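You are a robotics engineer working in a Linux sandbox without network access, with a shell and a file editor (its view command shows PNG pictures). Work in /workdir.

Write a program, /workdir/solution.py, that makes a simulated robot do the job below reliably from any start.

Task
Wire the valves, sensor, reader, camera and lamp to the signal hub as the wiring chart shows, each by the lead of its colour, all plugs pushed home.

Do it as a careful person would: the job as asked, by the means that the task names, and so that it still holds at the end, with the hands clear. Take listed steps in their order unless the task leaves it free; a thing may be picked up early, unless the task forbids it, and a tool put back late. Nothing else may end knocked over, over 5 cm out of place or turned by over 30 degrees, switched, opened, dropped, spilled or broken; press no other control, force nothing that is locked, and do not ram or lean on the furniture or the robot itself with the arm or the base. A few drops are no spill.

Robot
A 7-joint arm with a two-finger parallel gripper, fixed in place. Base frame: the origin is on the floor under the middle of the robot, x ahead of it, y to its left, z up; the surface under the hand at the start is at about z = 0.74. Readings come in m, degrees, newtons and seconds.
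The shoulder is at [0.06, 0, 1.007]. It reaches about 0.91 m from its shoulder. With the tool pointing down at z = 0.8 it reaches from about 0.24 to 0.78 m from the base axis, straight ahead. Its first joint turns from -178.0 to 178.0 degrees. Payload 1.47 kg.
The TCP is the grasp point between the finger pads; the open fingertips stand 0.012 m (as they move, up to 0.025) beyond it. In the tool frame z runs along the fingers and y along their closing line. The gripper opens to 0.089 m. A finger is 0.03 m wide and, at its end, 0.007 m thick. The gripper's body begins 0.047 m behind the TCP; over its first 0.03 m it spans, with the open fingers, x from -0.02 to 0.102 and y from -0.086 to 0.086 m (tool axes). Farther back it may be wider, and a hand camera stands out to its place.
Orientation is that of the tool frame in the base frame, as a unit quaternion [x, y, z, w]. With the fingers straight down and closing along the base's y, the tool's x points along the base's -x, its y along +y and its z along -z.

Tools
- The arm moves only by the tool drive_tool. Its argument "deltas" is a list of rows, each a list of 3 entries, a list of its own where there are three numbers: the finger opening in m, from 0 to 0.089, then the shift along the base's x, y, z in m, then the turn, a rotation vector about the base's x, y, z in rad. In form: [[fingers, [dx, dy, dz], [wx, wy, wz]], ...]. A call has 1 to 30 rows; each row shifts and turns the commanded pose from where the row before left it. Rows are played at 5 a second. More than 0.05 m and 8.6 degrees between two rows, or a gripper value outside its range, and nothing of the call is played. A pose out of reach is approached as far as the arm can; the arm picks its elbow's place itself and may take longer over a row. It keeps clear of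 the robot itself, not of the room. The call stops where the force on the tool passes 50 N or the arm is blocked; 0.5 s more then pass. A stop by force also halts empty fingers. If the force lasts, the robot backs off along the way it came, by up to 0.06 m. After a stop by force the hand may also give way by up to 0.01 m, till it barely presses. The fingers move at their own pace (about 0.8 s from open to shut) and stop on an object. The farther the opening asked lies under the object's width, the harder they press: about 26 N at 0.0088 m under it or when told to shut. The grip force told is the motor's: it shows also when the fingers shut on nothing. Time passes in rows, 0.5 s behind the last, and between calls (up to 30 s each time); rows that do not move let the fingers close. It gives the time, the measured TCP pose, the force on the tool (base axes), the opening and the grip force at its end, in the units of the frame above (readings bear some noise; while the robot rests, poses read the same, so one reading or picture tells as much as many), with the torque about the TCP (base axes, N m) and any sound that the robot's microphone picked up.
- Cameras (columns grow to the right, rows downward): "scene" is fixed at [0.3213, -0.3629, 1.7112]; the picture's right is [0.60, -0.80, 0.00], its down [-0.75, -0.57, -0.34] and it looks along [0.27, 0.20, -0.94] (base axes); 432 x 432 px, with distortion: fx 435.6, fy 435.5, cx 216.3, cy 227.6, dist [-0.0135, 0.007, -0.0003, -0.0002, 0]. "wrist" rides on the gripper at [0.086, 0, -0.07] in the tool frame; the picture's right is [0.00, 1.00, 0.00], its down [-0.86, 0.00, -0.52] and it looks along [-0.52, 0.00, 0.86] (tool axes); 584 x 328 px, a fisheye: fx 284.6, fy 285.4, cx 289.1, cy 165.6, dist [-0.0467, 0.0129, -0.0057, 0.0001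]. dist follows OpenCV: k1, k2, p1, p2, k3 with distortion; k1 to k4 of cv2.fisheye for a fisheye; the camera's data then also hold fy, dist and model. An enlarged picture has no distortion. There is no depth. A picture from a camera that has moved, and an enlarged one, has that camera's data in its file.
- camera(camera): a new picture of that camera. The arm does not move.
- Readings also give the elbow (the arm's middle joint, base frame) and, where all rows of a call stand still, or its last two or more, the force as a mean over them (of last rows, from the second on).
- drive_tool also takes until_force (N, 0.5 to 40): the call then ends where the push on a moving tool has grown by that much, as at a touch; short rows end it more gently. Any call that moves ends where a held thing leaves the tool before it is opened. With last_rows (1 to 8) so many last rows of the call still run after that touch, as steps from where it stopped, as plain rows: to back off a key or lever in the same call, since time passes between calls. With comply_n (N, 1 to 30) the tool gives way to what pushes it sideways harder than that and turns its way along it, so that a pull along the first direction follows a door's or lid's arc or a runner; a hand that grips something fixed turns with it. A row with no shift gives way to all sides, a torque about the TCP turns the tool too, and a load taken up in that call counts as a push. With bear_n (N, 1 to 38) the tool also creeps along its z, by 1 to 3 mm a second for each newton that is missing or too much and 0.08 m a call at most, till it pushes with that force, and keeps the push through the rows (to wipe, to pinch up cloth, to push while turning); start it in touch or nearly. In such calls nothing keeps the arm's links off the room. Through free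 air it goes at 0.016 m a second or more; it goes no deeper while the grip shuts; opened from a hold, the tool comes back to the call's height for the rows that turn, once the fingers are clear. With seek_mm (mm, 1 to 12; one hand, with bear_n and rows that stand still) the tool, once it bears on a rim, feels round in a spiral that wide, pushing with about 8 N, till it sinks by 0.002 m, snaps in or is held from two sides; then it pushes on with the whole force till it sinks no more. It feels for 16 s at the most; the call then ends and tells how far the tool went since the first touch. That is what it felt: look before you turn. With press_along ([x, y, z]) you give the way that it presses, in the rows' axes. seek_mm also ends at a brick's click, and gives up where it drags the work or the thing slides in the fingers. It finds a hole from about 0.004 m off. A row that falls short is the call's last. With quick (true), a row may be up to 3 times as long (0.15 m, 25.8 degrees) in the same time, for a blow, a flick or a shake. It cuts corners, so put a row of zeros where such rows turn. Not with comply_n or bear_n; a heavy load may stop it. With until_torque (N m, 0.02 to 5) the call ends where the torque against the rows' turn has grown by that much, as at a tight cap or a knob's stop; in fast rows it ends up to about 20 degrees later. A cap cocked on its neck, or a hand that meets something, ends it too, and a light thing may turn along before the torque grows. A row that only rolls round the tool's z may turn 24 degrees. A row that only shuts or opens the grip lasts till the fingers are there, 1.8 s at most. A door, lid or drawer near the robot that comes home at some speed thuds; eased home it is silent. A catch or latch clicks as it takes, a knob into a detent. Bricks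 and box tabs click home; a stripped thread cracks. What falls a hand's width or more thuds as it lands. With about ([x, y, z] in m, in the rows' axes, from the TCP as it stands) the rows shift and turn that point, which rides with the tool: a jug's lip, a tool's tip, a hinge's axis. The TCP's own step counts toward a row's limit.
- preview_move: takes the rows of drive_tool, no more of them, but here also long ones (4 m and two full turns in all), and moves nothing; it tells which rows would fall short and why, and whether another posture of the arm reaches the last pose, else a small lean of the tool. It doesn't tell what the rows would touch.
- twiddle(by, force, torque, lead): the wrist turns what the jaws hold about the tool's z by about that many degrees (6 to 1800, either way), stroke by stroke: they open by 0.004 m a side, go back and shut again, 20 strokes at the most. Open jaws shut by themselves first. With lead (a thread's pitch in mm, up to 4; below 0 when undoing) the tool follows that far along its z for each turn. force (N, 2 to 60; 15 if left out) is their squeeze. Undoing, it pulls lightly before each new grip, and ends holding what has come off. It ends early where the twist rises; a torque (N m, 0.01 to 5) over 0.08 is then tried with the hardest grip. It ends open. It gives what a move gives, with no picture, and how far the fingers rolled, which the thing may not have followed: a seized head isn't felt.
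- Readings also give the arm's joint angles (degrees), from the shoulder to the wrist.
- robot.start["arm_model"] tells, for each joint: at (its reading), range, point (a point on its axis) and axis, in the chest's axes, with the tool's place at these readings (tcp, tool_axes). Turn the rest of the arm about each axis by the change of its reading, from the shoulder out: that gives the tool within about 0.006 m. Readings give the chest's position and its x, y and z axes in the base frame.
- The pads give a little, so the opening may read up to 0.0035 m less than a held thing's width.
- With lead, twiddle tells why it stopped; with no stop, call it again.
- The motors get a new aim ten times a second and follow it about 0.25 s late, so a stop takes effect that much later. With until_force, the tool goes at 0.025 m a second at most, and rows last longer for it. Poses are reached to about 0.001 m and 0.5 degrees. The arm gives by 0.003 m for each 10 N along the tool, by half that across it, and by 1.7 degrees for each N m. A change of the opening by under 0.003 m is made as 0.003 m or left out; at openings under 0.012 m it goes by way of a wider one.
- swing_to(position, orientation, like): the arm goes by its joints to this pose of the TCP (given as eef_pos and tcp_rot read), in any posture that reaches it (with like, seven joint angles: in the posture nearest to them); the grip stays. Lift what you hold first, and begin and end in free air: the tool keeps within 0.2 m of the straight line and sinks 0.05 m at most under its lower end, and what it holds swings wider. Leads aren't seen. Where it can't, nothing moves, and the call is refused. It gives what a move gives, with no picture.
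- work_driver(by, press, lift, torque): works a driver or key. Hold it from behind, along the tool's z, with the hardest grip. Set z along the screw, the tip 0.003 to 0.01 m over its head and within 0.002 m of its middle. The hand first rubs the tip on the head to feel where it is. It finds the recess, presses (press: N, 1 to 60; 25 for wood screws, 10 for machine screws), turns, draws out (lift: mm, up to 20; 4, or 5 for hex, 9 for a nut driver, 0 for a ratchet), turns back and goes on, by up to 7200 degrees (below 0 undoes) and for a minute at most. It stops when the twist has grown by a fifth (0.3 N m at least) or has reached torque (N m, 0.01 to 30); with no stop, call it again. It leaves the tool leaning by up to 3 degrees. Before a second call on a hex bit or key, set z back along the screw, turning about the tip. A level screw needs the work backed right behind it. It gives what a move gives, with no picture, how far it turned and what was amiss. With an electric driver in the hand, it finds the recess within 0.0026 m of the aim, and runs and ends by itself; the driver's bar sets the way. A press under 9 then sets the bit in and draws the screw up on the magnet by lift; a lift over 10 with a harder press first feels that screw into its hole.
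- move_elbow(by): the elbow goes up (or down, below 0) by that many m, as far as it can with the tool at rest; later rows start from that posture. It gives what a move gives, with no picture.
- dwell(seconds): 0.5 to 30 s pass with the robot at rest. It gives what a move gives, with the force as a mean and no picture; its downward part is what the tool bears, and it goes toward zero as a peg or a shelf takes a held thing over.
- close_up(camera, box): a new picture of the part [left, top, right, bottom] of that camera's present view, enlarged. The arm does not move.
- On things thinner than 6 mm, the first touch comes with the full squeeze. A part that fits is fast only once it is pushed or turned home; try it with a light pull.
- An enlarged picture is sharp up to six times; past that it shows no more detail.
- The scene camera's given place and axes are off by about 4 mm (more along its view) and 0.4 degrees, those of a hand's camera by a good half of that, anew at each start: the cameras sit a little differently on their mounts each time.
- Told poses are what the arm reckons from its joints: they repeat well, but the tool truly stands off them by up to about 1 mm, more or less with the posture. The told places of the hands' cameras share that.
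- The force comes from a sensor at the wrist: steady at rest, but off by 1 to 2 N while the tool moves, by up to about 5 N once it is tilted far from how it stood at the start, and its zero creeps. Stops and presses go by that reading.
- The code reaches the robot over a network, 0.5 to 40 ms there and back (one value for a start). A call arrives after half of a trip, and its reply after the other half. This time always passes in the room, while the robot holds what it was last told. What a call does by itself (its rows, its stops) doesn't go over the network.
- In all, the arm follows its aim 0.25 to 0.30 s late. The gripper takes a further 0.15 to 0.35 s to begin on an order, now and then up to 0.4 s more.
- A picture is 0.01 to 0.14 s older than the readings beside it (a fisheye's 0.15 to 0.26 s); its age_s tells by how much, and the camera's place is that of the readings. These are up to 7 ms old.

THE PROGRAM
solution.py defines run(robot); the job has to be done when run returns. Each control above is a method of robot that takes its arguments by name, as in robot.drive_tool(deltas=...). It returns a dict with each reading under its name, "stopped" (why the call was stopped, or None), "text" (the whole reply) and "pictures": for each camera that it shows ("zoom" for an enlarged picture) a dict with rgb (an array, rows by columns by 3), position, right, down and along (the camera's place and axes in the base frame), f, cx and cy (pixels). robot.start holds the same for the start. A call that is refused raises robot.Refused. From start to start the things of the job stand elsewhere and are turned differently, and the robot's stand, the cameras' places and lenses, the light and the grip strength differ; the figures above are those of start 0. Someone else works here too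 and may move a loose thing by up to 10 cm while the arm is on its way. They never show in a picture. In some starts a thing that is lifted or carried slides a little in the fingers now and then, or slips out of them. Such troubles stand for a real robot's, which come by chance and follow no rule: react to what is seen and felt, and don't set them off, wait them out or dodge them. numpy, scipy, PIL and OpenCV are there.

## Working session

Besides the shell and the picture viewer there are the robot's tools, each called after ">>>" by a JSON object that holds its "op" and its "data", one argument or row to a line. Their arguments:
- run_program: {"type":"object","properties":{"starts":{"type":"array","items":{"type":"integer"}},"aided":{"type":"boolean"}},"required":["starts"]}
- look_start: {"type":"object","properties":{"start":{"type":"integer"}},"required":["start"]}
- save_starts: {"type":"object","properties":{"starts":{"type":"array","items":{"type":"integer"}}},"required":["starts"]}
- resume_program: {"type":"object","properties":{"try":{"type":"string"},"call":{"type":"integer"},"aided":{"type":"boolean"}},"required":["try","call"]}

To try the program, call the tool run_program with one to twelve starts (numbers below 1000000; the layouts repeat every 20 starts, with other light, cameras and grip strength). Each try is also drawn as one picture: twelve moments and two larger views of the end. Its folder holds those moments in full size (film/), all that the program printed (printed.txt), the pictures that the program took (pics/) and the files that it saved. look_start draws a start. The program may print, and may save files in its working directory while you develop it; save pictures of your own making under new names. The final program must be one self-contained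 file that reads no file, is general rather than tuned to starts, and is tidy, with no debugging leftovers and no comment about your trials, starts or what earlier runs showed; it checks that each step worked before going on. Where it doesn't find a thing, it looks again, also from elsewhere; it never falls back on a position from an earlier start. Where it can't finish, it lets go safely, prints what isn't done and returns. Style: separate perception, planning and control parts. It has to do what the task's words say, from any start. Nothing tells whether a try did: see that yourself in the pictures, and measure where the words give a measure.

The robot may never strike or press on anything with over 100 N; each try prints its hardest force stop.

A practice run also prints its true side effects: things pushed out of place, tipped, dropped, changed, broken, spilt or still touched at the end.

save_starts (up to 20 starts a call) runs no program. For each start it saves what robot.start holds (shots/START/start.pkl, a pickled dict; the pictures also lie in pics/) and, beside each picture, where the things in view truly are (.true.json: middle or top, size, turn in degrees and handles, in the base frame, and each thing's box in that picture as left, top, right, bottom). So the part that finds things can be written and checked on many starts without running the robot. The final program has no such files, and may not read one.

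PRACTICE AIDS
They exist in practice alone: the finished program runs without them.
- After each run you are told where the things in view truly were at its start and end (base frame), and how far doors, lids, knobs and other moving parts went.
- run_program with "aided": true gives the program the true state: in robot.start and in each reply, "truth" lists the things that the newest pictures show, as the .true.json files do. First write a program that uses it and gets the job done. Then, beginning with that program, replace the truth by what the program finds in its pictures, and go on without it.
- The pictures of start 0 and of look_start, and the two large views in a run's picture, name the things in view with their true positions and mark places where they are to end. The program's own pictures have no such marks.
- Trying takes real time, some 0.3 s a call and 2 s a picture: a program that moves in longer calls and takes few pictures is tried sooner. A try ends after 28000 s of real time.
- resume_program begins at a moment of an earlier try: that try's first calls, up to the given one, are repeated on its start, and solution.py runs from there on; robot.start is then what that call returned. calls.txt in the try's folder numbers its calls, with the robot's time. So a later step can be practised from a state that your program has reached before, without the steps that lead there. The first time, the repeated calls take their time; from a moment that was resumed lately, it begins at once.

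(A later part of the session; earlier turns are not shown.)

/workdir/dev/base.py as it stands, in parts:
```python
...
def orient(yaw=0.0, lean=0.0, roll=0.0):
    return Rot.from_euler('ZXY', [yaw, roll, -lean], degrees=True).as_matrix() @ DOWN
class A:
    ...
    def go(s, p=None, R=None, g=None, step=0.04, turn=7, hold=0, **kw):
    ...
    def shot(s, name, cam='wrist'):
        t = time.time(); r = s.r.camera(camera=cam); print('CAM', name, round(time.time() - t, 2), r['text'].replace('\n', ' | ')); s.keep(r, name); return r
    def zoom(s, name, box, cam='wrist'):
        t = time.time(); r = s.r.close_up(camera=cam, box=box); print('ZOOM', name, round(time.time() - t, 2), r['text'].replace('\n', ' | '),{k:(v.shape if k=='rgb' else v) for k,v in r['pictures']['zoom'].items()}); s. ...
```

>>> {"op": "run_program", "data": {
  "starts": [0],
  "aided": true
}}

```text
start 0: the program ran to its end; ended at 17 s after 28 calls; force stops 0; side effects: none; picture: runs/002_start0/film.png
truly, at the start (base frame, m): red lead middle [0.487, 0.058, 0.743]; red plug middle [0.596, 0.048, 0.747], turned -107.0 degrees; red plug middle [0.602, 0.024, 0.747], turned -101.0 degrees; blue lead middle [0.542, 0.125, 0.743]; blue plug middle [0.653, 0.168, 0.747], turned -82.0 degrees; blue plug middle [0.66, 0.116, 0.747], turned -82.0 degrees; yellow lead middle [0.527, -0.035, 0.743]; yellow plug middle [0.646, -0.015, 0.747], turned -93.0 degrees; yellow plug middle [0.643, -0.067, 0.747], turned -93.0 degrees; black lead middle [0.498, -0.149, 0.743]; black plug middle [0.61, -0.108, 0.747], turned -82.0 degrees; black plug middle [0.616, -0.159, 0.747], turned -82.0 degrees; green lead middle [0.54, -0.42, 0.743]; green plug middle [0.645, -0.365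, 0.747], turned -75.0 degrees; green plug middle [0.658, -0.415, 0.747], turned -75.0 degrees; purple lead middle [0.472, -0.25, 0.743]
truly, at the end (base frame, m): red lead middle [0.487, 0.058, 0.743]; red plug middle [0.596, 0.048, 0.747], turned -107.0 degrees; red plug middle [0.602, 0.024, 0.747], turned -101.0 degrees; blue lead middle [0.542, 0.125, 0.743]; blue plug middle [0.653, 0.168, 0.747], turned -82.0 degrees; blue plug middle [0.66, 0.116, 0.747], turned -82.0 degrees; yellow lead middle [0.527, -0.035, 0.743]; yellow plug middle [0.646, -0.015, 0.747], turned -93.0 degrees; yellow plug middle [0.643, -0.067, 0.747], turned -93.0 degrees; black lead middle [0.498, -0.149, 0.743]; black plug middle [0.61, -0.108, 0.747], turned -82.0 degrees; black plug middle [0.616, -0.159, 0.747], turned -82.0 degrees; green lead middle [0.54, -0.42, 0.743]; green plug middle [0.645, -0.365, 0.747], turned -75.0 degrees; green plug middle [0.658, -0.415, 0.747], turned -75.0 degrees; purple lead middle [0.472, -0.25, 0.743]
rgb': (584, 584, 3)}
GO [ 0.62 -0.36  0.83] 1.24 time_s: 13.8 | eef_pos: [0.6194, -0.3454, 0.8297] | tcp_rot: [0.0, 0.966, 0.0, 0.26] | force: [0.0, 0.4, 0.0] | moment: [-0.02, 0.04, -0.02] | opening: 0.0887 | grip_force: 0.0 | joint angles: [84.4, -86.8, -92.7, 99.5, -89.5, 56.8, -175.6] | elbow: [0.084, -0.2962, 1.0209] | out of reach, approached as far as the arm can: row 3 (row 3: joint 7 at its end (1 is at the shoulder); short by 0.015 m and 0.0 degrees) | joints allow a turn about the tool's z of: [350.0, 0.0] | chest position: [-0.0001, 0.0001, 1.007] | chest axes: [[1.0, -0.0002, 0.0], [0.0002, 1.0, 0.0], [0.0, 0.0, 1.0]]
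CAM v5 1.43 taken
ZOOM z5 1.22 2.56 times; it has an f, cx and cy of its own {'position': array([ 0.5098, -0.3449,  0.8472]), 'right': array([-1.2e-03,  1.0e+00,  4.0e-04]), 'down': array([4.817e-01, 2.000e-04, 8.763e-01]), 'along': array([ 0.8763,  0.0012, -0.4817]), 'f': 727.9, 'cx': 282.4, 'cy': 372.5, 'age_s': 0.16, 'rgb': (584, 584, 3)}
ZOOM zz 1.1 5.61 times; it has an f, cx and cy of its own {'position': array([ 0.51  , -0.3451,  0.8473]), 'right': array([-1.6e-03,  1.0e+00,  4.0e-04]), 'down': array([4.817e-01, 4.000e-04, 8.763e-01]), 'along': array([ 0.8763,  0.0016, -0.4817]), 'f': 1596.9, 'cx': 274.2, 'cy': 442.8, 'age_s': 0.166, 'rgb': (584, 584, 3)}
ZOOM zw 1.12 2.70 times; it has an f, cx and cy of its own {'position': array([ 0.5098, -0.3453,  0.8474]), 'right': array([-0.0014,  1.    , -0.    ]), 'down': array([4.818e-01, 7.000e-04, 8.763e-01]), 'along': array([ 0.8763,  0.0012, -0.4818]), 'f': 768.8, 'cx': 282.4, 'cy': 367.4, 'age_s': 0.173, 'rgb': (584, 584, 3)}
GO [ 0.62 -0.36  0.83] 1.49 time_s: 16.7 | eef_pos: [0.62, -0.3454, 0.83] | tcp_rot: [0.0, 0.966, 0.001, 0.26] | force: [0.2, 0.4, -0.1] | mean force: [0.09, 0.45, -0.14] | moment: [-0.03, 0.03, -0.02] | opening: 0.0149 | grip_force: 0.1 | joint angles: [84.5, -86.7, -92.8, 99.3, -89.3, 56.8, -175.6] | elbow: [0.084, -0.2962, 1.0209] | joints allow a turn about the tool's z of: [350.0, 0.0] | chest position: [-0.0001, 0.0001, 1.007] | chest axes: [[1.0, 0.0, 0.0], [0.0, 1.0, 0.0], [0.0, 0.0, 1.0]]
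CAM shut 1.46 taken
CAM scene 0.77 taken
ZOOM scenez 0.99 4.31 times; it has an f, cx and cy of its own {'position': array([ 0.3213, -0.3629,  1.7112]), 'right': array([ 0.6017, -0.7987,  0.    ]), 'down': array([-0.7514, -0.566 , -0.3391]), 'along': array([ 0.2709,  0.2041, -0.9407]), 'f': 1879.4, 'cx': 70.4, 'cy': 335.0, 'age_s': 0.035, 'rgb': (432, 432, 3)}
```

```bash
cd /workdir; ls runs/002_start0 runs/002_start0/*/; cut -c1-420 runs/002_start0/printed.txt | head -24; cat runs/002_start0/calls.txt | head; python3 -c "
import robot_link; print(robot_link.__doc__)"
```

```text
runs/002_start0:
calls.txt
film
film.png
mid.pkl
pics
printed.txt
scene.pkl
scenez.pkl
shut.pkl
solution.py
top.pkl
v0.pkl
v1.pkl
v2.pkl
v3.pkl
v4.pkl
v5.pkl
z0.pkl
z1.pkl
z2.pkl
z3.pkl
z4.pkl
z5.pkl
zw.pkl
zz.pkl

runs/002_start0/film/:
00_0s.png
01_0s.png
02_7s.png
03_7s.png
04_7s.png
05_12s.png
06_12s.png
07_17s.png
08_17s.png
09_17s.png
10_17s.png
11_17s.png

runs/002_start0/pics/:
000_scene.json
000_scene.png
000_wrist.json
000_wrist.png
002_wrist.json
002_wrist.png
004_wrist.json
004_wrist.png
007_wrist.json
007_wrist.png
008_zoom.json
008_zoom.png
010_wrist.json
010_wrist.png
011_zoom.json
011_zoom.png
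013_wrist.json
013_wrist.png
014_zoom.json
014_zoom.png
016_wrist.json
016_wrist.png
017_zoom.json
017_zoom.png
020_wrist.json
020_wrist.png
021_zoom.json
021_zoom.png
023_wrist.json
023_wrist.png
024_zoom.json
024_zoom.png
025_zoom.json
025_zoom.png
026_zoom.json
026_zoom.png
028_wrist.json
028_wrist.png
029_scene.json
029_scene.png
030_zoom.json
030_zoom.png
GO [ 0.55 -0.12  0.95] 1.23 time_s: 2.1 | eef_pos: [0.5498, -0.1187, 0.9503] | tcp_rot: [-0.002, 1.0, 0.0, 0.0] | force: [0.1, -0.2, -0.1] | moment: [0.02, 0.02, -0.01] | opening: 0.0887 | grip_force: 0.1 | joint angles: [95.3, -42.1, -90.8, 108.0, -43.7, 76.3, -163.1] | elbow: [0.1311, -0.1909, 1.224] | joints allow a turn about the tool's z of: [360.0, -20.0] | chest position: [-0.0001, 0.0001, 1.007] | chest axes:
dict_keys(['stopped', 'text', 'time_s', 'eef_pos', 'tcp_rot', 'force', 'moment', 'opening', 'grip_force', 'joint angles', 'elbow', "joints allow a turn about the tool's z of", 'chest position', 'chest axes', 'truth', 'pictures']) <class 'dict'> []
CAM top 1.53 taken
GO [ 0.58 -0.12  0.88] 1.31 time_s: 4.5 | eef_pos: [0.5802, -0.1198, 0.8791] | tcp_rot: [0.001, 0.966, -0.002, 0.259] | force: [-0.1, 0.6, -0.1] | moment: [-0.05, 0.01, -0.04] | opening: 0.0887 | grip_force: 0.0 | joint angles: [84.1, -44.1, -98.4, 130.7, -76.1, 30.3, -143.7] | elbow: [0.0901, -0.2138, 1.212] | joints allow a turn about the tool's z of: [360.0, -30.0] | chest position: [-0.0001, 0.0001, 1.007] | ches
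CAM mid 1.64 taken
GO [0.62 0.14 0.83] 1.34 time_s: 6.8 | eef_pos: [0.6197, 0.14, 0.8298] | tcp_rot: [-0.001, 0.966, 0.0, 0.259] | force: [0.1, 0.4, -0.2] | moment: [-0.02, 0.02, -0.01] | opening: 0.0887 | grip_force: 0.0 | joint angles: [131.4, -45.8, -111.3, 120.8, -91.9, 41.1, -102.7] | elbow: [0.2439, -0.135, 1.1979] | joints allow a turn about the tool's z of: [280.0, -70.0] | chest position: [-0.0001, 0.0001, 1.007] | chest axes:
CAM v0 1.57 taken
ZOOM z0 1.13 2.56 times; it has an f, cx and cy of its own {'position': array([0.5099, 0.1405, 0.8475]), 'right': array([-4.e-04,  1.e+00, -8.e-04]), 'down': array([0.4821, 0.0009, 0.8761]), 'along': array([ 0.8761, -0.    , -0.4821]), 'f': 727.9, 'cx': 282.4, 'cy': 372.5, 'age_s': 0.178, 'rgb': (584, 584, 3)}
GO [0.62 0.04 0.83] 0.81 time_s: 8.2 | eef_pos: [0.6198, 0.0389, 0.83] | tcp_rot: [0.0, 0.966, 0.0, 0.259] | force: [-0.1, 0.4, -0.1] | moment: [-0.02, 0.01, -0.03] | opening: 0.0887 | grip_force: 0.0 | joint angles: [116.1, -45.0, -110.4, 124.5, -91.5, 34.3, -113.3] | elbow: [0.2008, -0.1759, 1.201] | joints allow a turn about the tool's z of: [290.0, -60.0] | chest position: [-0.0001, 0.0001, 1.007] | chest axes: [
CAM v1 1.28 taken
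ZOOM z1 1.08 2.56 times; it has an f, cx and cy of its own {'position': array([0.5099, 0.0396, 0.8477]), 'right': array([ 1.e-04,  1.e+00, -1.e-04]), 'down': array([0.4822, 0.    , 0.8761]), 'along': array([ 0.8761, -0.    , -0.4822]), 'f': 727.9, 'cx': 282.4, 'cy': 372.5, 'age_s': 0.191, 'rgb': (584, 584, 3)}
GO [ 0.62 -0.06  0.83] 0.87 time_s: 9.6 | eef_pos: [0.6197, -0.0607, 0.8299] | tcp_rot: [0.0, 0.966, 0.0, 0.259] | force: [0.0, 0.5, -0.1] | moment: [-0.03, 0.02, -0.03] | opening: 0.0887 | grip_force: 0.0 | joint angles: [104.5, -46.2, -111.7, 124.1, -87.4, 28.9, -128.1] | elbow: [0.1641, -0.2049, 1.196] | joints allow a turn about the tool's z of: [360.0, -40.0] | chest position: [-0.0001, 0.0001, 1.007] | chest ax
CAM v2 1.33 taken
ZOOM z2 1.16 2.56 times; it has an f, cx and cy of its own {'position': array([ 0.5099, -0.0601,  0.8477]), 'right': array([3.e-04, 1.e+00, 0.e+00]), 'down': array([ 4.824e-01, -1.000e-04,  8.760e-01]), 'along': array([ 8.760e-01, -1.000e-04, -4.824e-01]), 'f': 727.9, 'cx': 282.4, 'cy': 372.5, 'age_s': 0.172, 'rgb': (584, 584, 3)}
GO [ 0.62 -0.16  0.83] 0.89 time_s: 11.0 | eef_pos: [0.6203, -0.161, 0.8297] | tcp_rot: [0.0, 0.966, 0.0, 0.259] | force: [0.1, 0.5, -0.1] | moment: [-0.04, 0.02, -0.02] | opening: 0.0887 | grip_force: 0.1 | joint angles: [95.7, -51.5, -112.1, 119.7, -81.0, 28.4, -146.4] | elbow: [0.133, -0.2352, 1.1741] | joints allow a turn about the tool's z of: [360.0, -30.0] | chest position: [-0.0001, 0.0001, 1.007] | chest axe
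CAM v3 1.38 taken
ZOOM z3 1.29 2.56 times; it has an f, cx and cy of its own {'position': array([ 0.5105, -0.1602,  0.8473]), 'right': array([ 0.e+00,  1.e+00, -4.e-04]), 'down': array([4.825e-01, 4.000e-04, 8.760e-01]), 'along': array([ 8.760e-01, -1.000e-04, -4.825e-01]), 'f': 727.9, 'cx': 282.4, 'cy': 372.5, 'age_s': 0.165, 'rgb': (584, 584, 3)}
GO [ 0.62 -0.26  0.83] 1.06 time_s: 12.4 | eef_pos: [0.6194, -0.2602, 0.8299] | tcp_rot: [0.0, 0.966, 0.0, 0.259] | force: [0.0, 0.4, 0.0] | moment: [-0.02, 0.02, -0.03] | opening: 0.0887 | grip_force: 0.1 | joint angles: [90.4, -58.0, -112.0, 111.5, -72.9, 31.2, -165.2] | elbow: [0.11, -0.2592, 1.145] | joints allow a turn about the tool's z of: [360.0, -10.0] | chest position: [-0.0001, 0.0001, 1.007] | chest axes:
CAM v4 1.54 taken
ZOOM z4 1.29 2.56 times; it has an f, cx and cy of its own {'position': array([ 0.5095, -0.2594,  0.8477]), 'right': array([ 0.e+00,  1.e+00, -2.e-04]), 'down': array([4.827e-01, 2.000e-04, 8.758e-01]), 'along': array([ 8.758e-01, -1.000e-04, -4.827e-01]), 'f': 727.9, 'cx': 282.4, 'cy': 372.5, 'age_s': 0.179, 'rgb': (584, 584, 3)}
GO [ 0.62 -0.36  0.83] 1.24 time_s: 13.8 | eef_pos: [0.6194, -0.3454, 0.8297] | tcp_rot: [0.0, 0.966, 0.0, 0.26] | force: [0.0, 0.4, 0.0] | moment: [-0.02, 0.04, -0.02] | opening: 0.0887 | grip_force: 0.0 | joint angles: [84.4, -86.8, -92.7, 99.5, -89.5, 56.8, -175.6] | elbow: [0.084, -0.2962, 1.0209] | out of reach, approached as far as the arm can: row 3 (row 3: joint 7 at its end (1 is at the shoulder); short by 0
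CAM v5 1.43 taken
ZOOM z5 1.22 2.56 times; it has an f, cx and cy of its own {'position': array([ 0.5098, -0.3449,  0.8472]), 'right': array([-1.2e-03,  1.0e+00,  4.0e-04]), 'down': array([4.817e-01, 2.000e-04, 8.763e-01]), 'along': array([ 0.8763,  0.0012, -0.4817]), 'f': 727.9, 'cx': 282.4, 'cy': 372.5, 'age_s': 0.16, 'rgb': (584, 584, 3)}
ZOOM zz 1.1 5.61 times; it has an f, cx and cy of its own {'position': array([ 0.51  , -0.3451,  0.8473]), 'right': array([-1.6e-03,  1.0e+00,  4.0e-04]), 'down': array([4.817e-01, 4.000e-04, 8.763e-01]), 'along': array([ 0.8763,  0.0016, -0.4817]), 'f': 1596.9, 'cx': 274.2, 'cy': 442.8, 'age_s': 0.166, 'rgb': (584, 584, 3)}
1 2.1 s drive_tool
2 2.2 s camera
3 4.5 s drive_tool
4 4.5 s camera
5 6.8 s drive_tool
6 6.8 s camera
7 6.8 s close_up
8 8.2 s drive_tool
9 8.2 s camera
10 8.2 s close_up
python -m robot_link: runs solution.py of this folder; each method of robot is one call to the robot.
```

View /workdir/runs/002_start0/film.png

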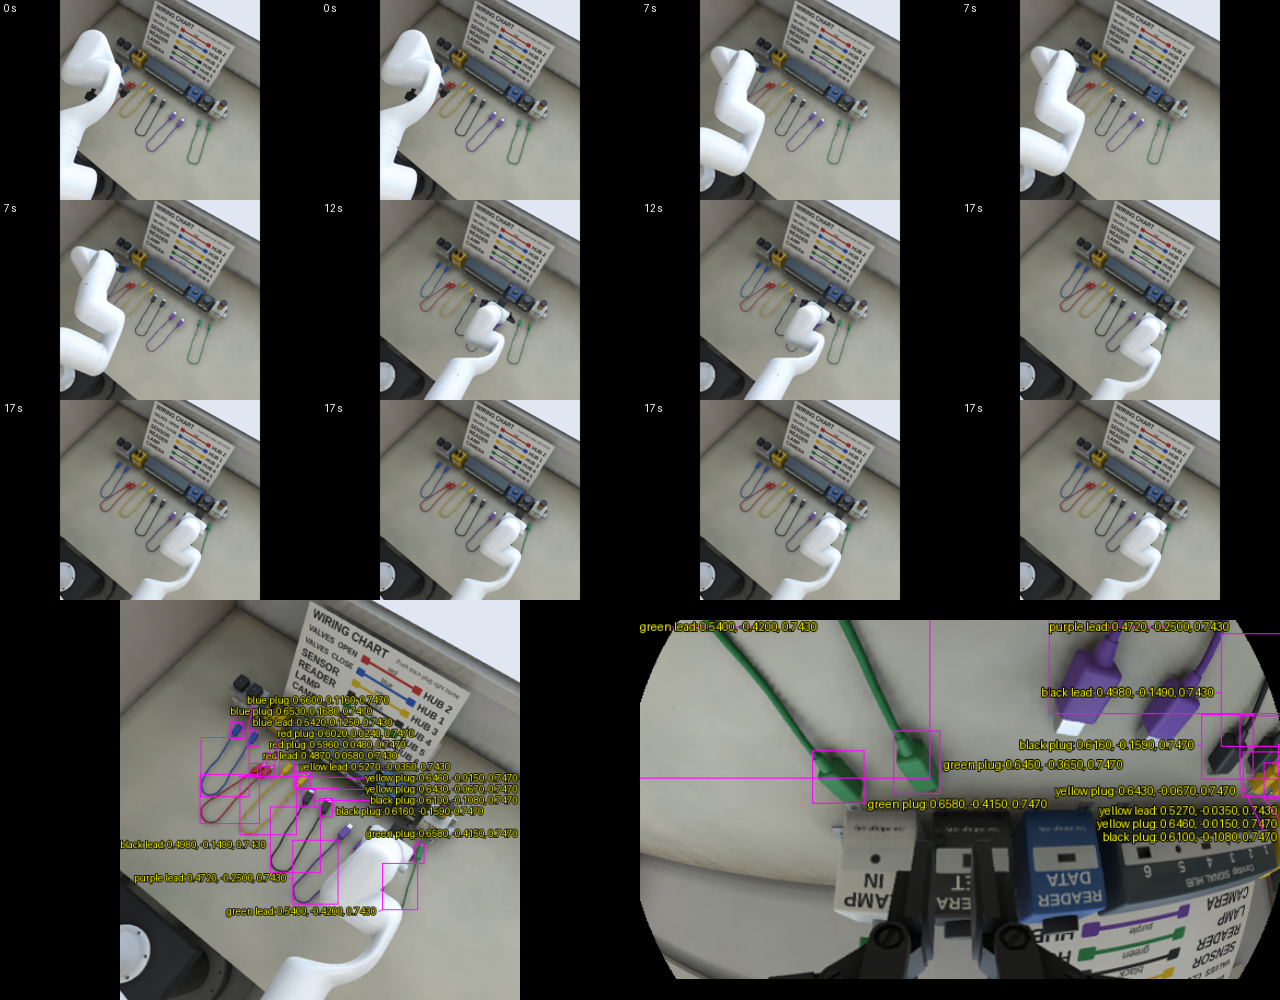

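```bash
cd /workdir; python3 -c "
import cv2,numpy as np,glob
P='runs/002_start0/pics/'
ims=[cv2.imread(P+f'{n:03d}_zoom.png')[::-1,::-1] for n in (8,11,14,17,21,24)]
cv2.imwrite('dev/a.png',np.vstack([np.hstack(ims[:3]),np.hstack(ims[3:])]))
ims=[cv2.imread(P+f'{n:03d}_wrist.png')[::-1,::-1] for n in (2,4,7,13,20,28)]
cv2.imwrite('dev/b.png',np.vstack([np.hstack(ims[:2]),np.hstack(ims[2:4]),np.hstack(ims[4:])]))
"
```

```text
(no output)
```

View /workdir/dev/a.png

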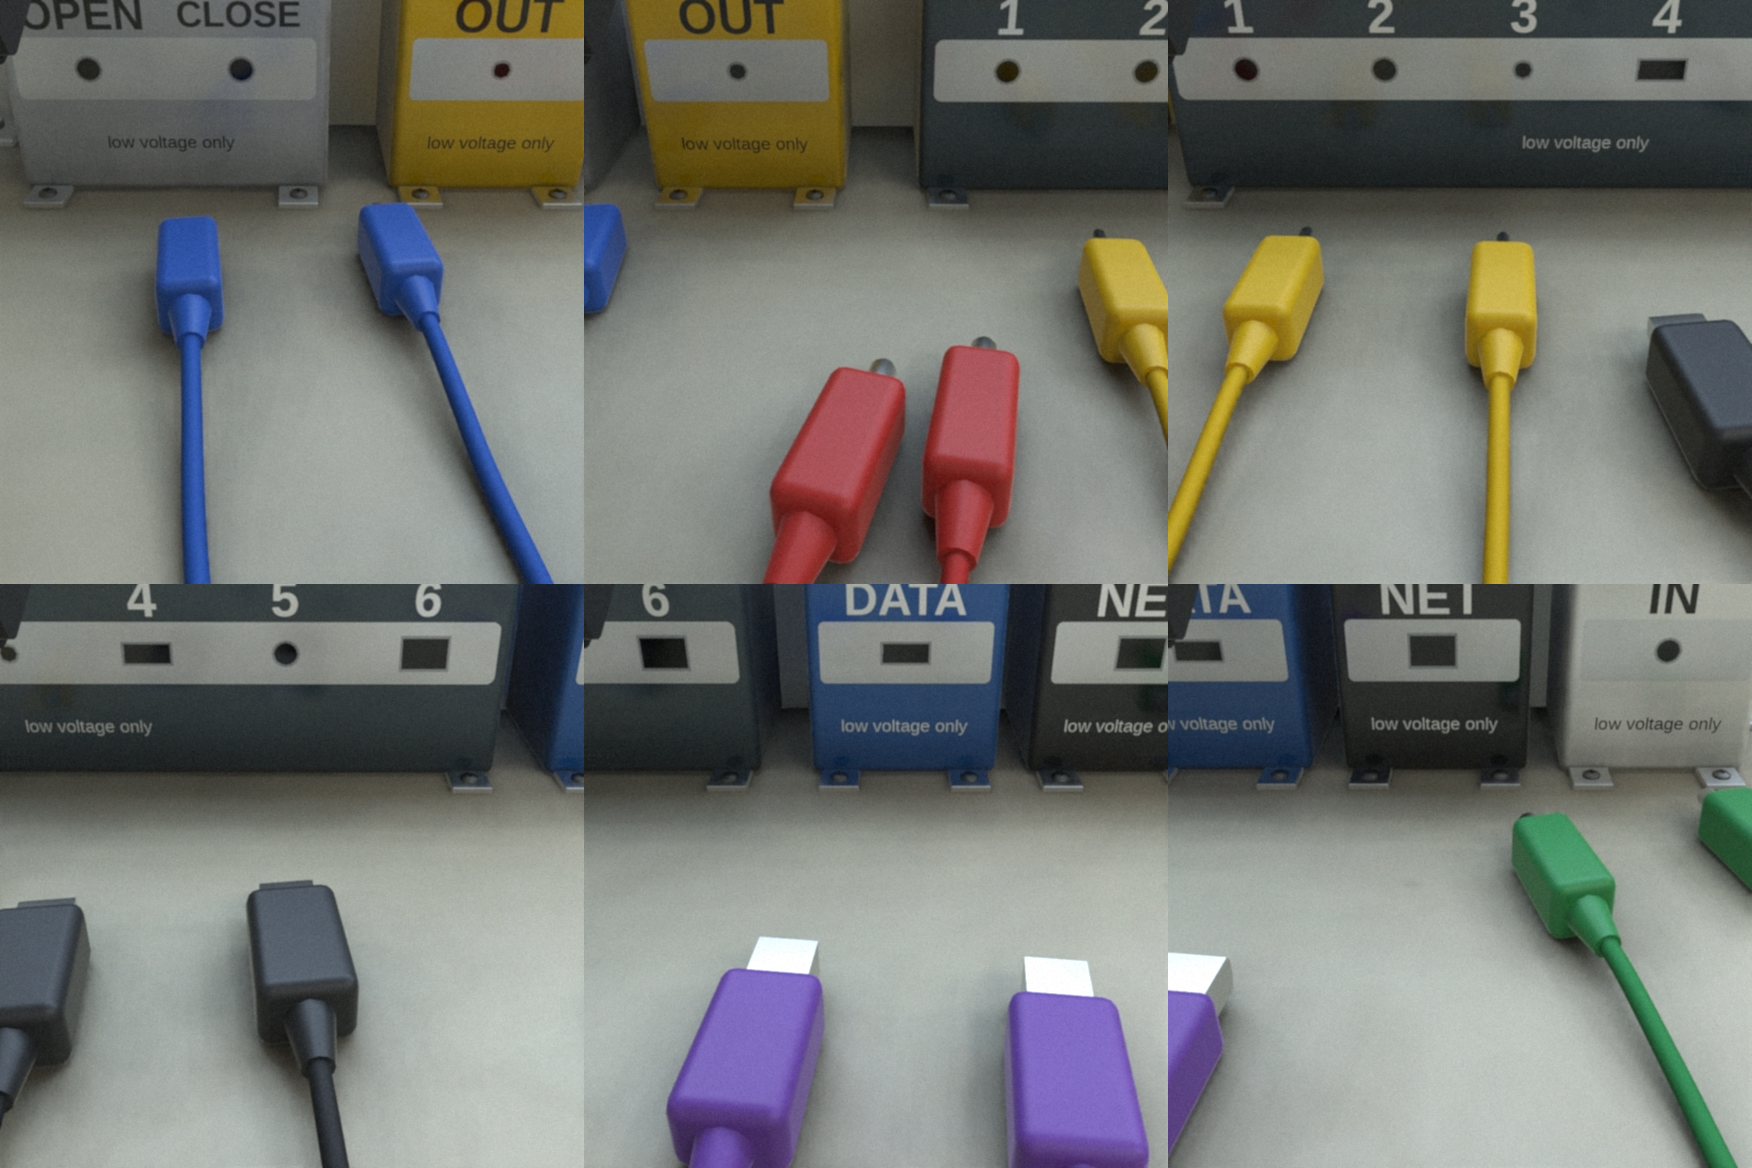

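View /workdir/dev/b.png

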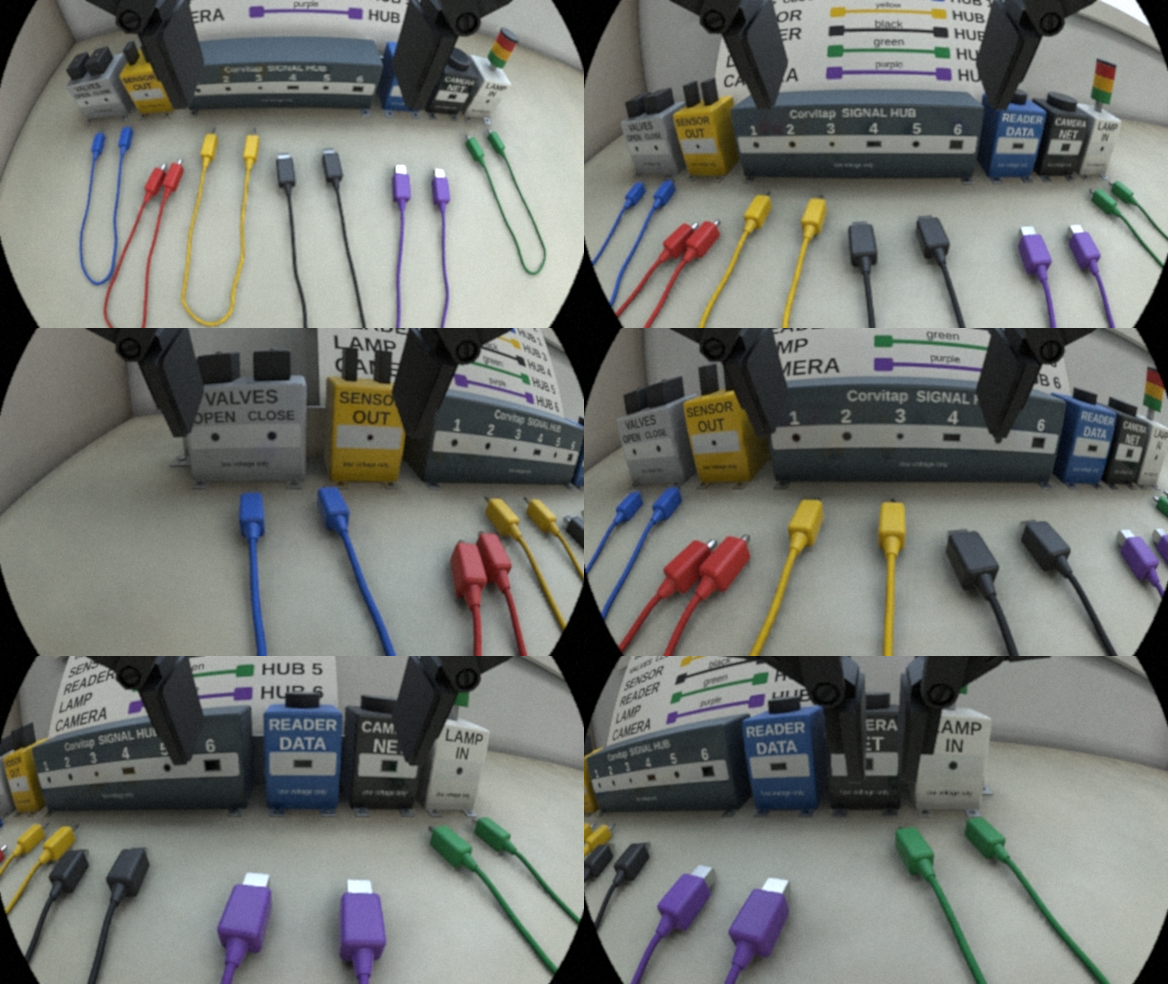

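```bash
cd /workdir; cat > dev/geo.py <<'EOF'
import numpy as np, cv2, pickle, json, glob
from scipy.spatial.transform import Rotation as Rot
np.set_printoptions(precision=4, suppress=True, linewidth=180)
class Cam:
    def __init__(s, p):
        s.rgb = p.get('rgb'); s.pos = np.array(p['position'], float)
        R = np.array([p['right'], p['down'], p['along']], float).T
        u, _, v = np.linalg.svd(R); s.R = u @ v
        s.f = np.array([p['f'], p.get('fy', p['f'])]); s.c = np.array([p['cx'], p['cy']])
        s.model = p.get('model'); s.dist = np.array(p.get('dist', []), float)
    def project(s, P):
        q = (np.asarray(P, float) - s.pos) @ s.R
        if s.model == 'fisheye':
            r = np.hypot(q[..., 0], q[..., 1]) + 1e-12; t = np.arctan2(r, q[..., 2]); k = s.dist
            d = t * (1 + k[0] * t**2 + k[1] * t**4 + k[2] * t**6 + k[3] * t**8)
            return q[..., :2] * (d / r)[..., None] * s.f + s.c
        x = q[..., :2] / q[..., 2:]
        if s.model == 'radial':
            r2 = (x**2).sum(-1, keepdims=True); x = x * (1 + s.dist[0] * r2 + s.dist[1] * r2**2)
        return x * s.f + s.c
    def ray(s, uv):
        x = (np.asarray(uv, float) - s.c) / s.f
        if s.model == 'fisheye':
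            d = np.linalg.norm(x, axis=-1) + 1e-12; t = d.copy(); k = s.dist
            for _ in range(10): t = d / (1 + k[0] * t**2 + k[1] * t**4 + k[2] * t**6 + k[3] * t**8)
            q = np.concatenate([x * (np.sin(t) / d)[..., None], np.cos(t)[..., None]], -1)
        else:
            q = np.concatenate([x, np.ones(x.shape[:-1] + (1,))], -1); q /= np.linalg.norm(q, axis=-1, keepdims=True)
        return q @ s.R.T
def load(path):
    r = pickle.load(open(path, 'rb')); c = Cam(list(r['pictures'].values())[0]); c.rep = r; return c
def loadpng(path):
    p = json.load(open(path[:-4] + '.json')); p['rgb'] = cv2.imread(path)[..., ::-1]; return Cam(p)
def tri(cams, uvs):
    A = np.zeros((3, 3)); b = np.zeros(3)
    for c, u in zip(cams, uvs):
        d = c.ray(u); M = np.eye(3) - np.outer(d, d); A += M; b += M @ c.pos
    return np.linalg.solve(A, b)
def warp(c, o, a, b, nx, ny):
    i, j = np.meshgrid(np.arange(nx), np.arange(ny))
    uv = c.project(np.asarray(o) + i[..., None] * np.asarray(a) + j[..., None] * np.asarray(b)).astype(np.float32)
    return cv2.remap(np.ascontiguousarray(c.rgb), uv[..., 0], uv[..., 1], cv2.INTER_CUBIC)
def sheet(ims, n, path, rgb=True):
    h = max(i.shape[0] for i in ims); w = max(i.shape[1] for i in ims)
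    out = np.zeros((h * ((len(ims) + n - 1) // n), w * n, 3), np.uint8)
    for k, i in enumerate(ims):
        if i.ndim == 2: i = np.dstack([i] * 3)
        out[k // n * h:k // n * h + i.shape[0], k % n * w:k % n * w + i.shape[1]] = i
    cv2.imwrite(path, out[..., ::-1] if rgb else out)
EOF
cd dev; python3 -c "
from geo import *
Z=[load(f'../runs/002_start0/z{i}.pkl') for i in range(6)]
f=lambda u,v:(583-u%584,583-v%584)
print('sensor',tri([Z[0],Z[1]],[f(502,70),f(737,71)]))
print('hub1',tri([Z[1],Z[2]],[f(1007,71),f(1246,69)]))
print('hub2',tri([Z[1],Z[2]],[f(1146,71),f(1384,69)]))
print('hub4',tri([Z[2],Z[3]],[f(1661,69),f(147,653)]))
print('hub6',tri([Z[3],Z[4]],[f(424,653),f(665,653)]))
print('data',tri([Z[4],Z[5]],[f(906,653),f(1197,650)]))
print(Z[0].rep['pictures']['zoom'].keys(), Z[0].rep.keys())
"

```

```text
sensor [0.7139 0.0823 0.7816]
hub1 [0.7138 0.0042 0.7818]
hub2 [ 0.7132 -0.0358  0.782 ]
hub4 [ 0.7143 -0.1159  0.7818]
hub6 [ 0.714  -0.1958  0.7818]
data [ 0.7153 -0.2657  0.7818]
dict_keys(['position', 'right', 'down', 'along', 'f', 'cx', 'cy', 'age_s', 'rgb']) dict_keys(['stopped', 'text', '2.56 times; it has an f, cx and cy of its own', 'truth', 'pictures'])
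```

```bash
cd /workdir; cat >> dev/base.py <<'EOF'
CAM_AT = np.array([0.086, 0, -0.07]); CAM_ALONG = np.array([-0.5174, 0, 0.8557])
def aim(target, dist, R):
    return np.array(target) - R @ CAM_ALONG * dist - R @ CAM_AT
def swing(a, p, R, like=None):
    kw = {} if like is None else {'like': like}
    r = a.r.swing_to(position=list(map(float, p)), orientation=list(Rot.from_matrix(R).as_quat()), **kw)
    print('SWING', r['text'].replace('\n', ' | ')); a.p = np.array(p, float); a.R = R; a.last = r
    return r
def pix(pic, P):
    q = np.array([pic['right'], pic['down'], pic['along']]) @ (np.array(P) - pic['position'])
    if pic.get('model') == 'fisheye':
        r = np.hypot(q[0], q[1]) + 1e-9; t = np.arctan2(r, q[2]); return q[:2] / r * t * (1 - 0.0467 * t * t) * pic['f'] + [pic['cx'], pic['cy']]
    return q[:2] / q[2] * pic['f'] + [pic['cx'], pic['cy']]
EOF
cat dev/base.py > solution.py; cat >> solution.py <<'EOF'
def run(robot):
    a = A(robot)
    sc = robot.start['pictures']['scene']
    def box(c, h): return [int(c[0]-h), int(c[1]-h), int(c[0]+h), int(c[1]+h)]
    # plugs seen from above and from the side
    for name, t in [('yel', [0.644, -0.067, 0.7475]), ('bla', [0.616, -0.159, 0.7475]), ('pur', [0.589, -0.237, 0.7475]), ('blu', [0.66, 0.116, 0.7475])]:
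        for k, (yaw, lean, d) in enumerate([(0, -25, 0.20), (0, 0, 0.17), (-50, 20, 0.20), (-85, 25, 0.2)]):
            R = orient(yaw, lean)
            p = aim(t, d, R)
            if k == 0:
                R = orient(0, -8); p = np.array(t) + [0, 0, 0.21] - R @ CAM_AT + [-0.045, 0, 0]
            a.go(p, R, hold=2)
            pic = a.shot(f'{name}{k}w')['pictures']['wrist']
            a.zoom(f'{name}{k}', box(pix(pic, t), 50))
        a.go([0.55, t[1], 0.90], orient(0, 0))
    a.go([0.45, -0.2, 1.05], orient(0, 0), g=0.03, hold=3)
    P = np.array([0.58, -0.25, 1.12])
    v = sc['position'] - P; v /= np.linalg.norm(v)
    z = np.array([1.0, -0.3, 0]); z -= v * (z @ v); z /= np.linalg.norm(z)
    for k, y in enumerate([v, np.cross(v, z)]):
        for sgn in (1, -1):
            R = np.array([np.cross(sgn * y, z), sgn * y, z]).T
            try:
                swing(a, P, R)
            except robot.Refused as e:
                print('refused', e); continue
            robot.dwell(seconds=0.5)
            r = a.zoom(f'side{k}', box(pix(sc, P - 0.07 * z), 105), 'scene')
            pickle.dump((P, R), open(f'side{k}_pose.pkl', 'wb'))
            break
EOF
```

```text
(no output)
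```

>>> {"op": "run_program", "data": {
  "starts": [0],
  "aided": true
}}

```text
start 0: the program ran to its end; ended at 61 s after 59 calls; force stops 0; side effects: none; picture: runs/003_start0/film.png
truly, at the start (base frame, m): red lead middle [0.487, 0.058, 0.743]; red plug middle [0.596, 0.048, 0.747], turned -107.0 degrees; red plug middle [0.602, 0.024, 0.747], turned -101.0 degrees; blue lead middle [0.542, 0.125, 0.743]; blue plug middle [0.653, 0.168, 0.747], turned -82.0 degrees; blue plug middle [0.66, 0.116, 0.747], turned -82.0 degrees; yellow lead middle [0.527, -0.035, 0.743]; yellow plug middle [0.646, -0.015, 0.747], turned -93.0 degrees; yellow plug middle [0.643, -0.067, 0.747], turned -93.0 degrees; black lead middle [0.498, -0.149, 0.743]; black plug middle [0.61, -0.108, 0.747], turned -82.0 degrees; black plug middle [0.616, -0.159, 0.747], turned -82.0 degrees; green lead middle [0.54, -0.42, 0.743]; green plug middle [0.645, -0.365, 0.747], turned -75.0 degrees; green plug middle [0.658, -0.415, 0.747], turned -75.0 degrees; purple lead middle [0.472, -0.25, 0.743]
truly, at the end (base frame, m): red lead middle [0.487, 0.058, 0.743]; red plug middle [0.596, 0.048, 0.747], turned -107.0 degrees; red plug middle [0.602, 0.024, 0.747], turned -101.0 degrees; blue lead middle [0.542, 0.125, 0.743]; blue plug middle [0.653, 0.168, 0.747], turned -82.0 degrees; blue plug middle [0.66, 0.116, 0.747], turned -82.0 degrees; yellow lead middle [0.527, -0.035, 0.743]; yellow plug middle [0.646, -0.015, 0.747], turned -93.0 degrees; yellow plug middle [0.643, -0.067, 0.747], turned -93.0 degrees; black lead middle [0.498, -0.149, 0.743]; green lead middle [0.54, -0.42, 0.743]; green plug middle [0.645, -0.365, 0.747], turned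 -75.0 degrees; green plug middle [0.658, -0.415, 0.747], turned -75.0 degrees; purple lead middle [0.472, -0.25, 0.743]; purple plug middle [0.592, -0.237, 0.747], turned -96.0 degrees; purple plug middle [0.586, -0.289, 0.747], turned -96.0 degrees
25]), 'f': 1622.4, 'cx': 274.7, 'cy': 289.5, 'age_s': 0.173, 'rgb': (584, 584, 3)}
GO [0.55  0.116 0.9  ] 2.21 time_s: 46.3 | eef_pos: [0.5474, 0.1156, 0.8981] | tcp_rot: [-0.002, 1.0, 0.001, 0.005] | force: [0.3, -0.3, -0.1] | moment: [0.04, 0.05, 0.01] | opening: 0.0887 | grip_force: 0.1 | joint angles: [122.6, -50.3, -92.0, 112.9, -53.4, 73.7, -130.7] | elbow: [0.226, -0.163, 1.193] | joints allow a turn about the tool's z of: [340.0, -50.0] | chest position: [-0.0001, 0.0001, 1.007] | chest axes: [[1.0, 0.0, 0.0], [0.0, 1.0, 0.0], [0.0, 0.0, 1.0]]
GO [ 0.45 -0.2   1.05] 2.49 time_s: 49.5 | eef_pos: [0.4468, -0.2005, 1.048] | tcp_rot: [-0.002, 1.0, -0.001, 0.003] | force: [0.0, -0.1, -0.1] | mean force: [-0.28, -0.55, 0.04] | moment: [0.02, 0.01, 0.01] | opening: 0.0295 | grip_force: 0.1 | joint angles: [73.3, -57.1, -64.0, 108.7, -50.2, 99.7, -166.7] | elbow: [0.0378, -0.237, 1.1861] | joints allow a turn about the tool's z of: [360.0, -20.0] | chest position: [-0.0001, 0.0001, 1.007] | chest axes: [[1.0, 0.0, 0.0], [0.0, 1.0, 0.0], [0.0, 0.0, 1.0]]
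SWING time_s: 56.4 | eef_pos: [0.5797, -0.2504, 1.1197] | tcp_rot: [0.531, 0.247, 0.549, 0.597] | force: [-0.3, 1.2, -1.0] | moment: [0.06, -0.13, -0.14] | opening: 0.0295 | grip_force: 0.1 | joint angles: [67.8, 44.4, -98.7, 141.1, -175.1, 64.0, 150.4] | elbow: [0.183, 0.1652, 1.2218] | chest position: [-0.0001, 0.0001, 1.007] | chest axes: [[1.0, 0.0, 0.0], [0.0, 1.0, 0.0], [0.0, 0.0, 1.0]]
ZOOM side0 1.0 2.05 times; it has an f, cx and cy of its own {'position': array([ 0.3213, -0.3629,  1.7112]), 'right': array([ 0.6017, -0.7987,  0.    ]), 'down': array([-0.7514, -0.566 , -0.3391]), 'along': array([ 0.2709,  0.2041, -0.9407]), 'f': 894.5, 'cx': 206.2, 'cy': 241.7, 'age_s': 0.032, 'rgb': (432, 432, 3)}
SWING time_s: 59.9 | eef_pos: [0.5801, -0.2499, 1.1202] | tcp_rot: [0.205, 0.549, -0.031, 0.81] | force: [-0.4, 1.1, -0.9] | moment: [0.08, -0.12, -0.13] | opening: 0.0295 | grip_force: 0.0 | joint angles: [68.4, 42.6, -99.0, 141.0, -175.3, 63.7, 59.2] | elbow: [0.1789, 0.16, 1.228] | chest position: [-0.0001, 0.0001, 1.007] | chest axes: [[1.0, 0.0, 0.0], [0.0, 1.0, 0.0], [0.0, 0.0, 1.0]]
ZOOM side1 1.09 2.05 times; it has an f, cx and cy of its own {'position': array([ 0.3213, -0.3629,  1.7112]), 'right': array([ 0.6017, -0.7987,  0.    ]), 'down': array([-0.7514, -0.566 , -0.3391]), 'along': array([ 0.2709,  0.2041, -0.9407]), 'f': 894.5, 'cx': 206.2, 'cy': 241.7, 'age_s': 0.034, 'rgb': (432, 432, 3)}
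```

```bash
cd /workdir/dev; python3 -c "
from geo import *
D='../runs/003_start0/'
ims=[]
for k in (0,1):
    c=load(D+f'side{k}.pkl'); P,R=pickle.load(open(D+f'side{k}_pose.pkl','rb'))
    s=0.0004
    ax=R[:,k]
    im=warp(c,P-0.14*ax-0.24*R[:,2],ax*s,R[:,2]*s,700,700)
    for t in range(-140,141,20):
        u=int((t/1000+0.14)/s); cv2.line(im,(u,0),(u,699),(255,0,0) if t==0 else (0,160,255),1); cv2.putText(im,str(t),(u,12),0,0.4,(255,255,0))
    for t in range(-240,41,20):
        u=int((t/1000+0.24)/s); cv2.line(im,(0,u),(699,u),(255,0,0) if t==0 else (0,160,255),1); cv2.putText(im,str(t),(0,u),0,0.4,(255,255,0))
    ims.append(im)
sheet(ims,2,'a.png')
sheet([load(D+f'{n}{k}.pkl').rgb[92:492,92:492] for n in ('yel','bla','pur','blu') for k in range(4)],4,'b.png')
"; grep -c "out of reach" ../runs/003_start0/printed.txt
```

```text
0
```

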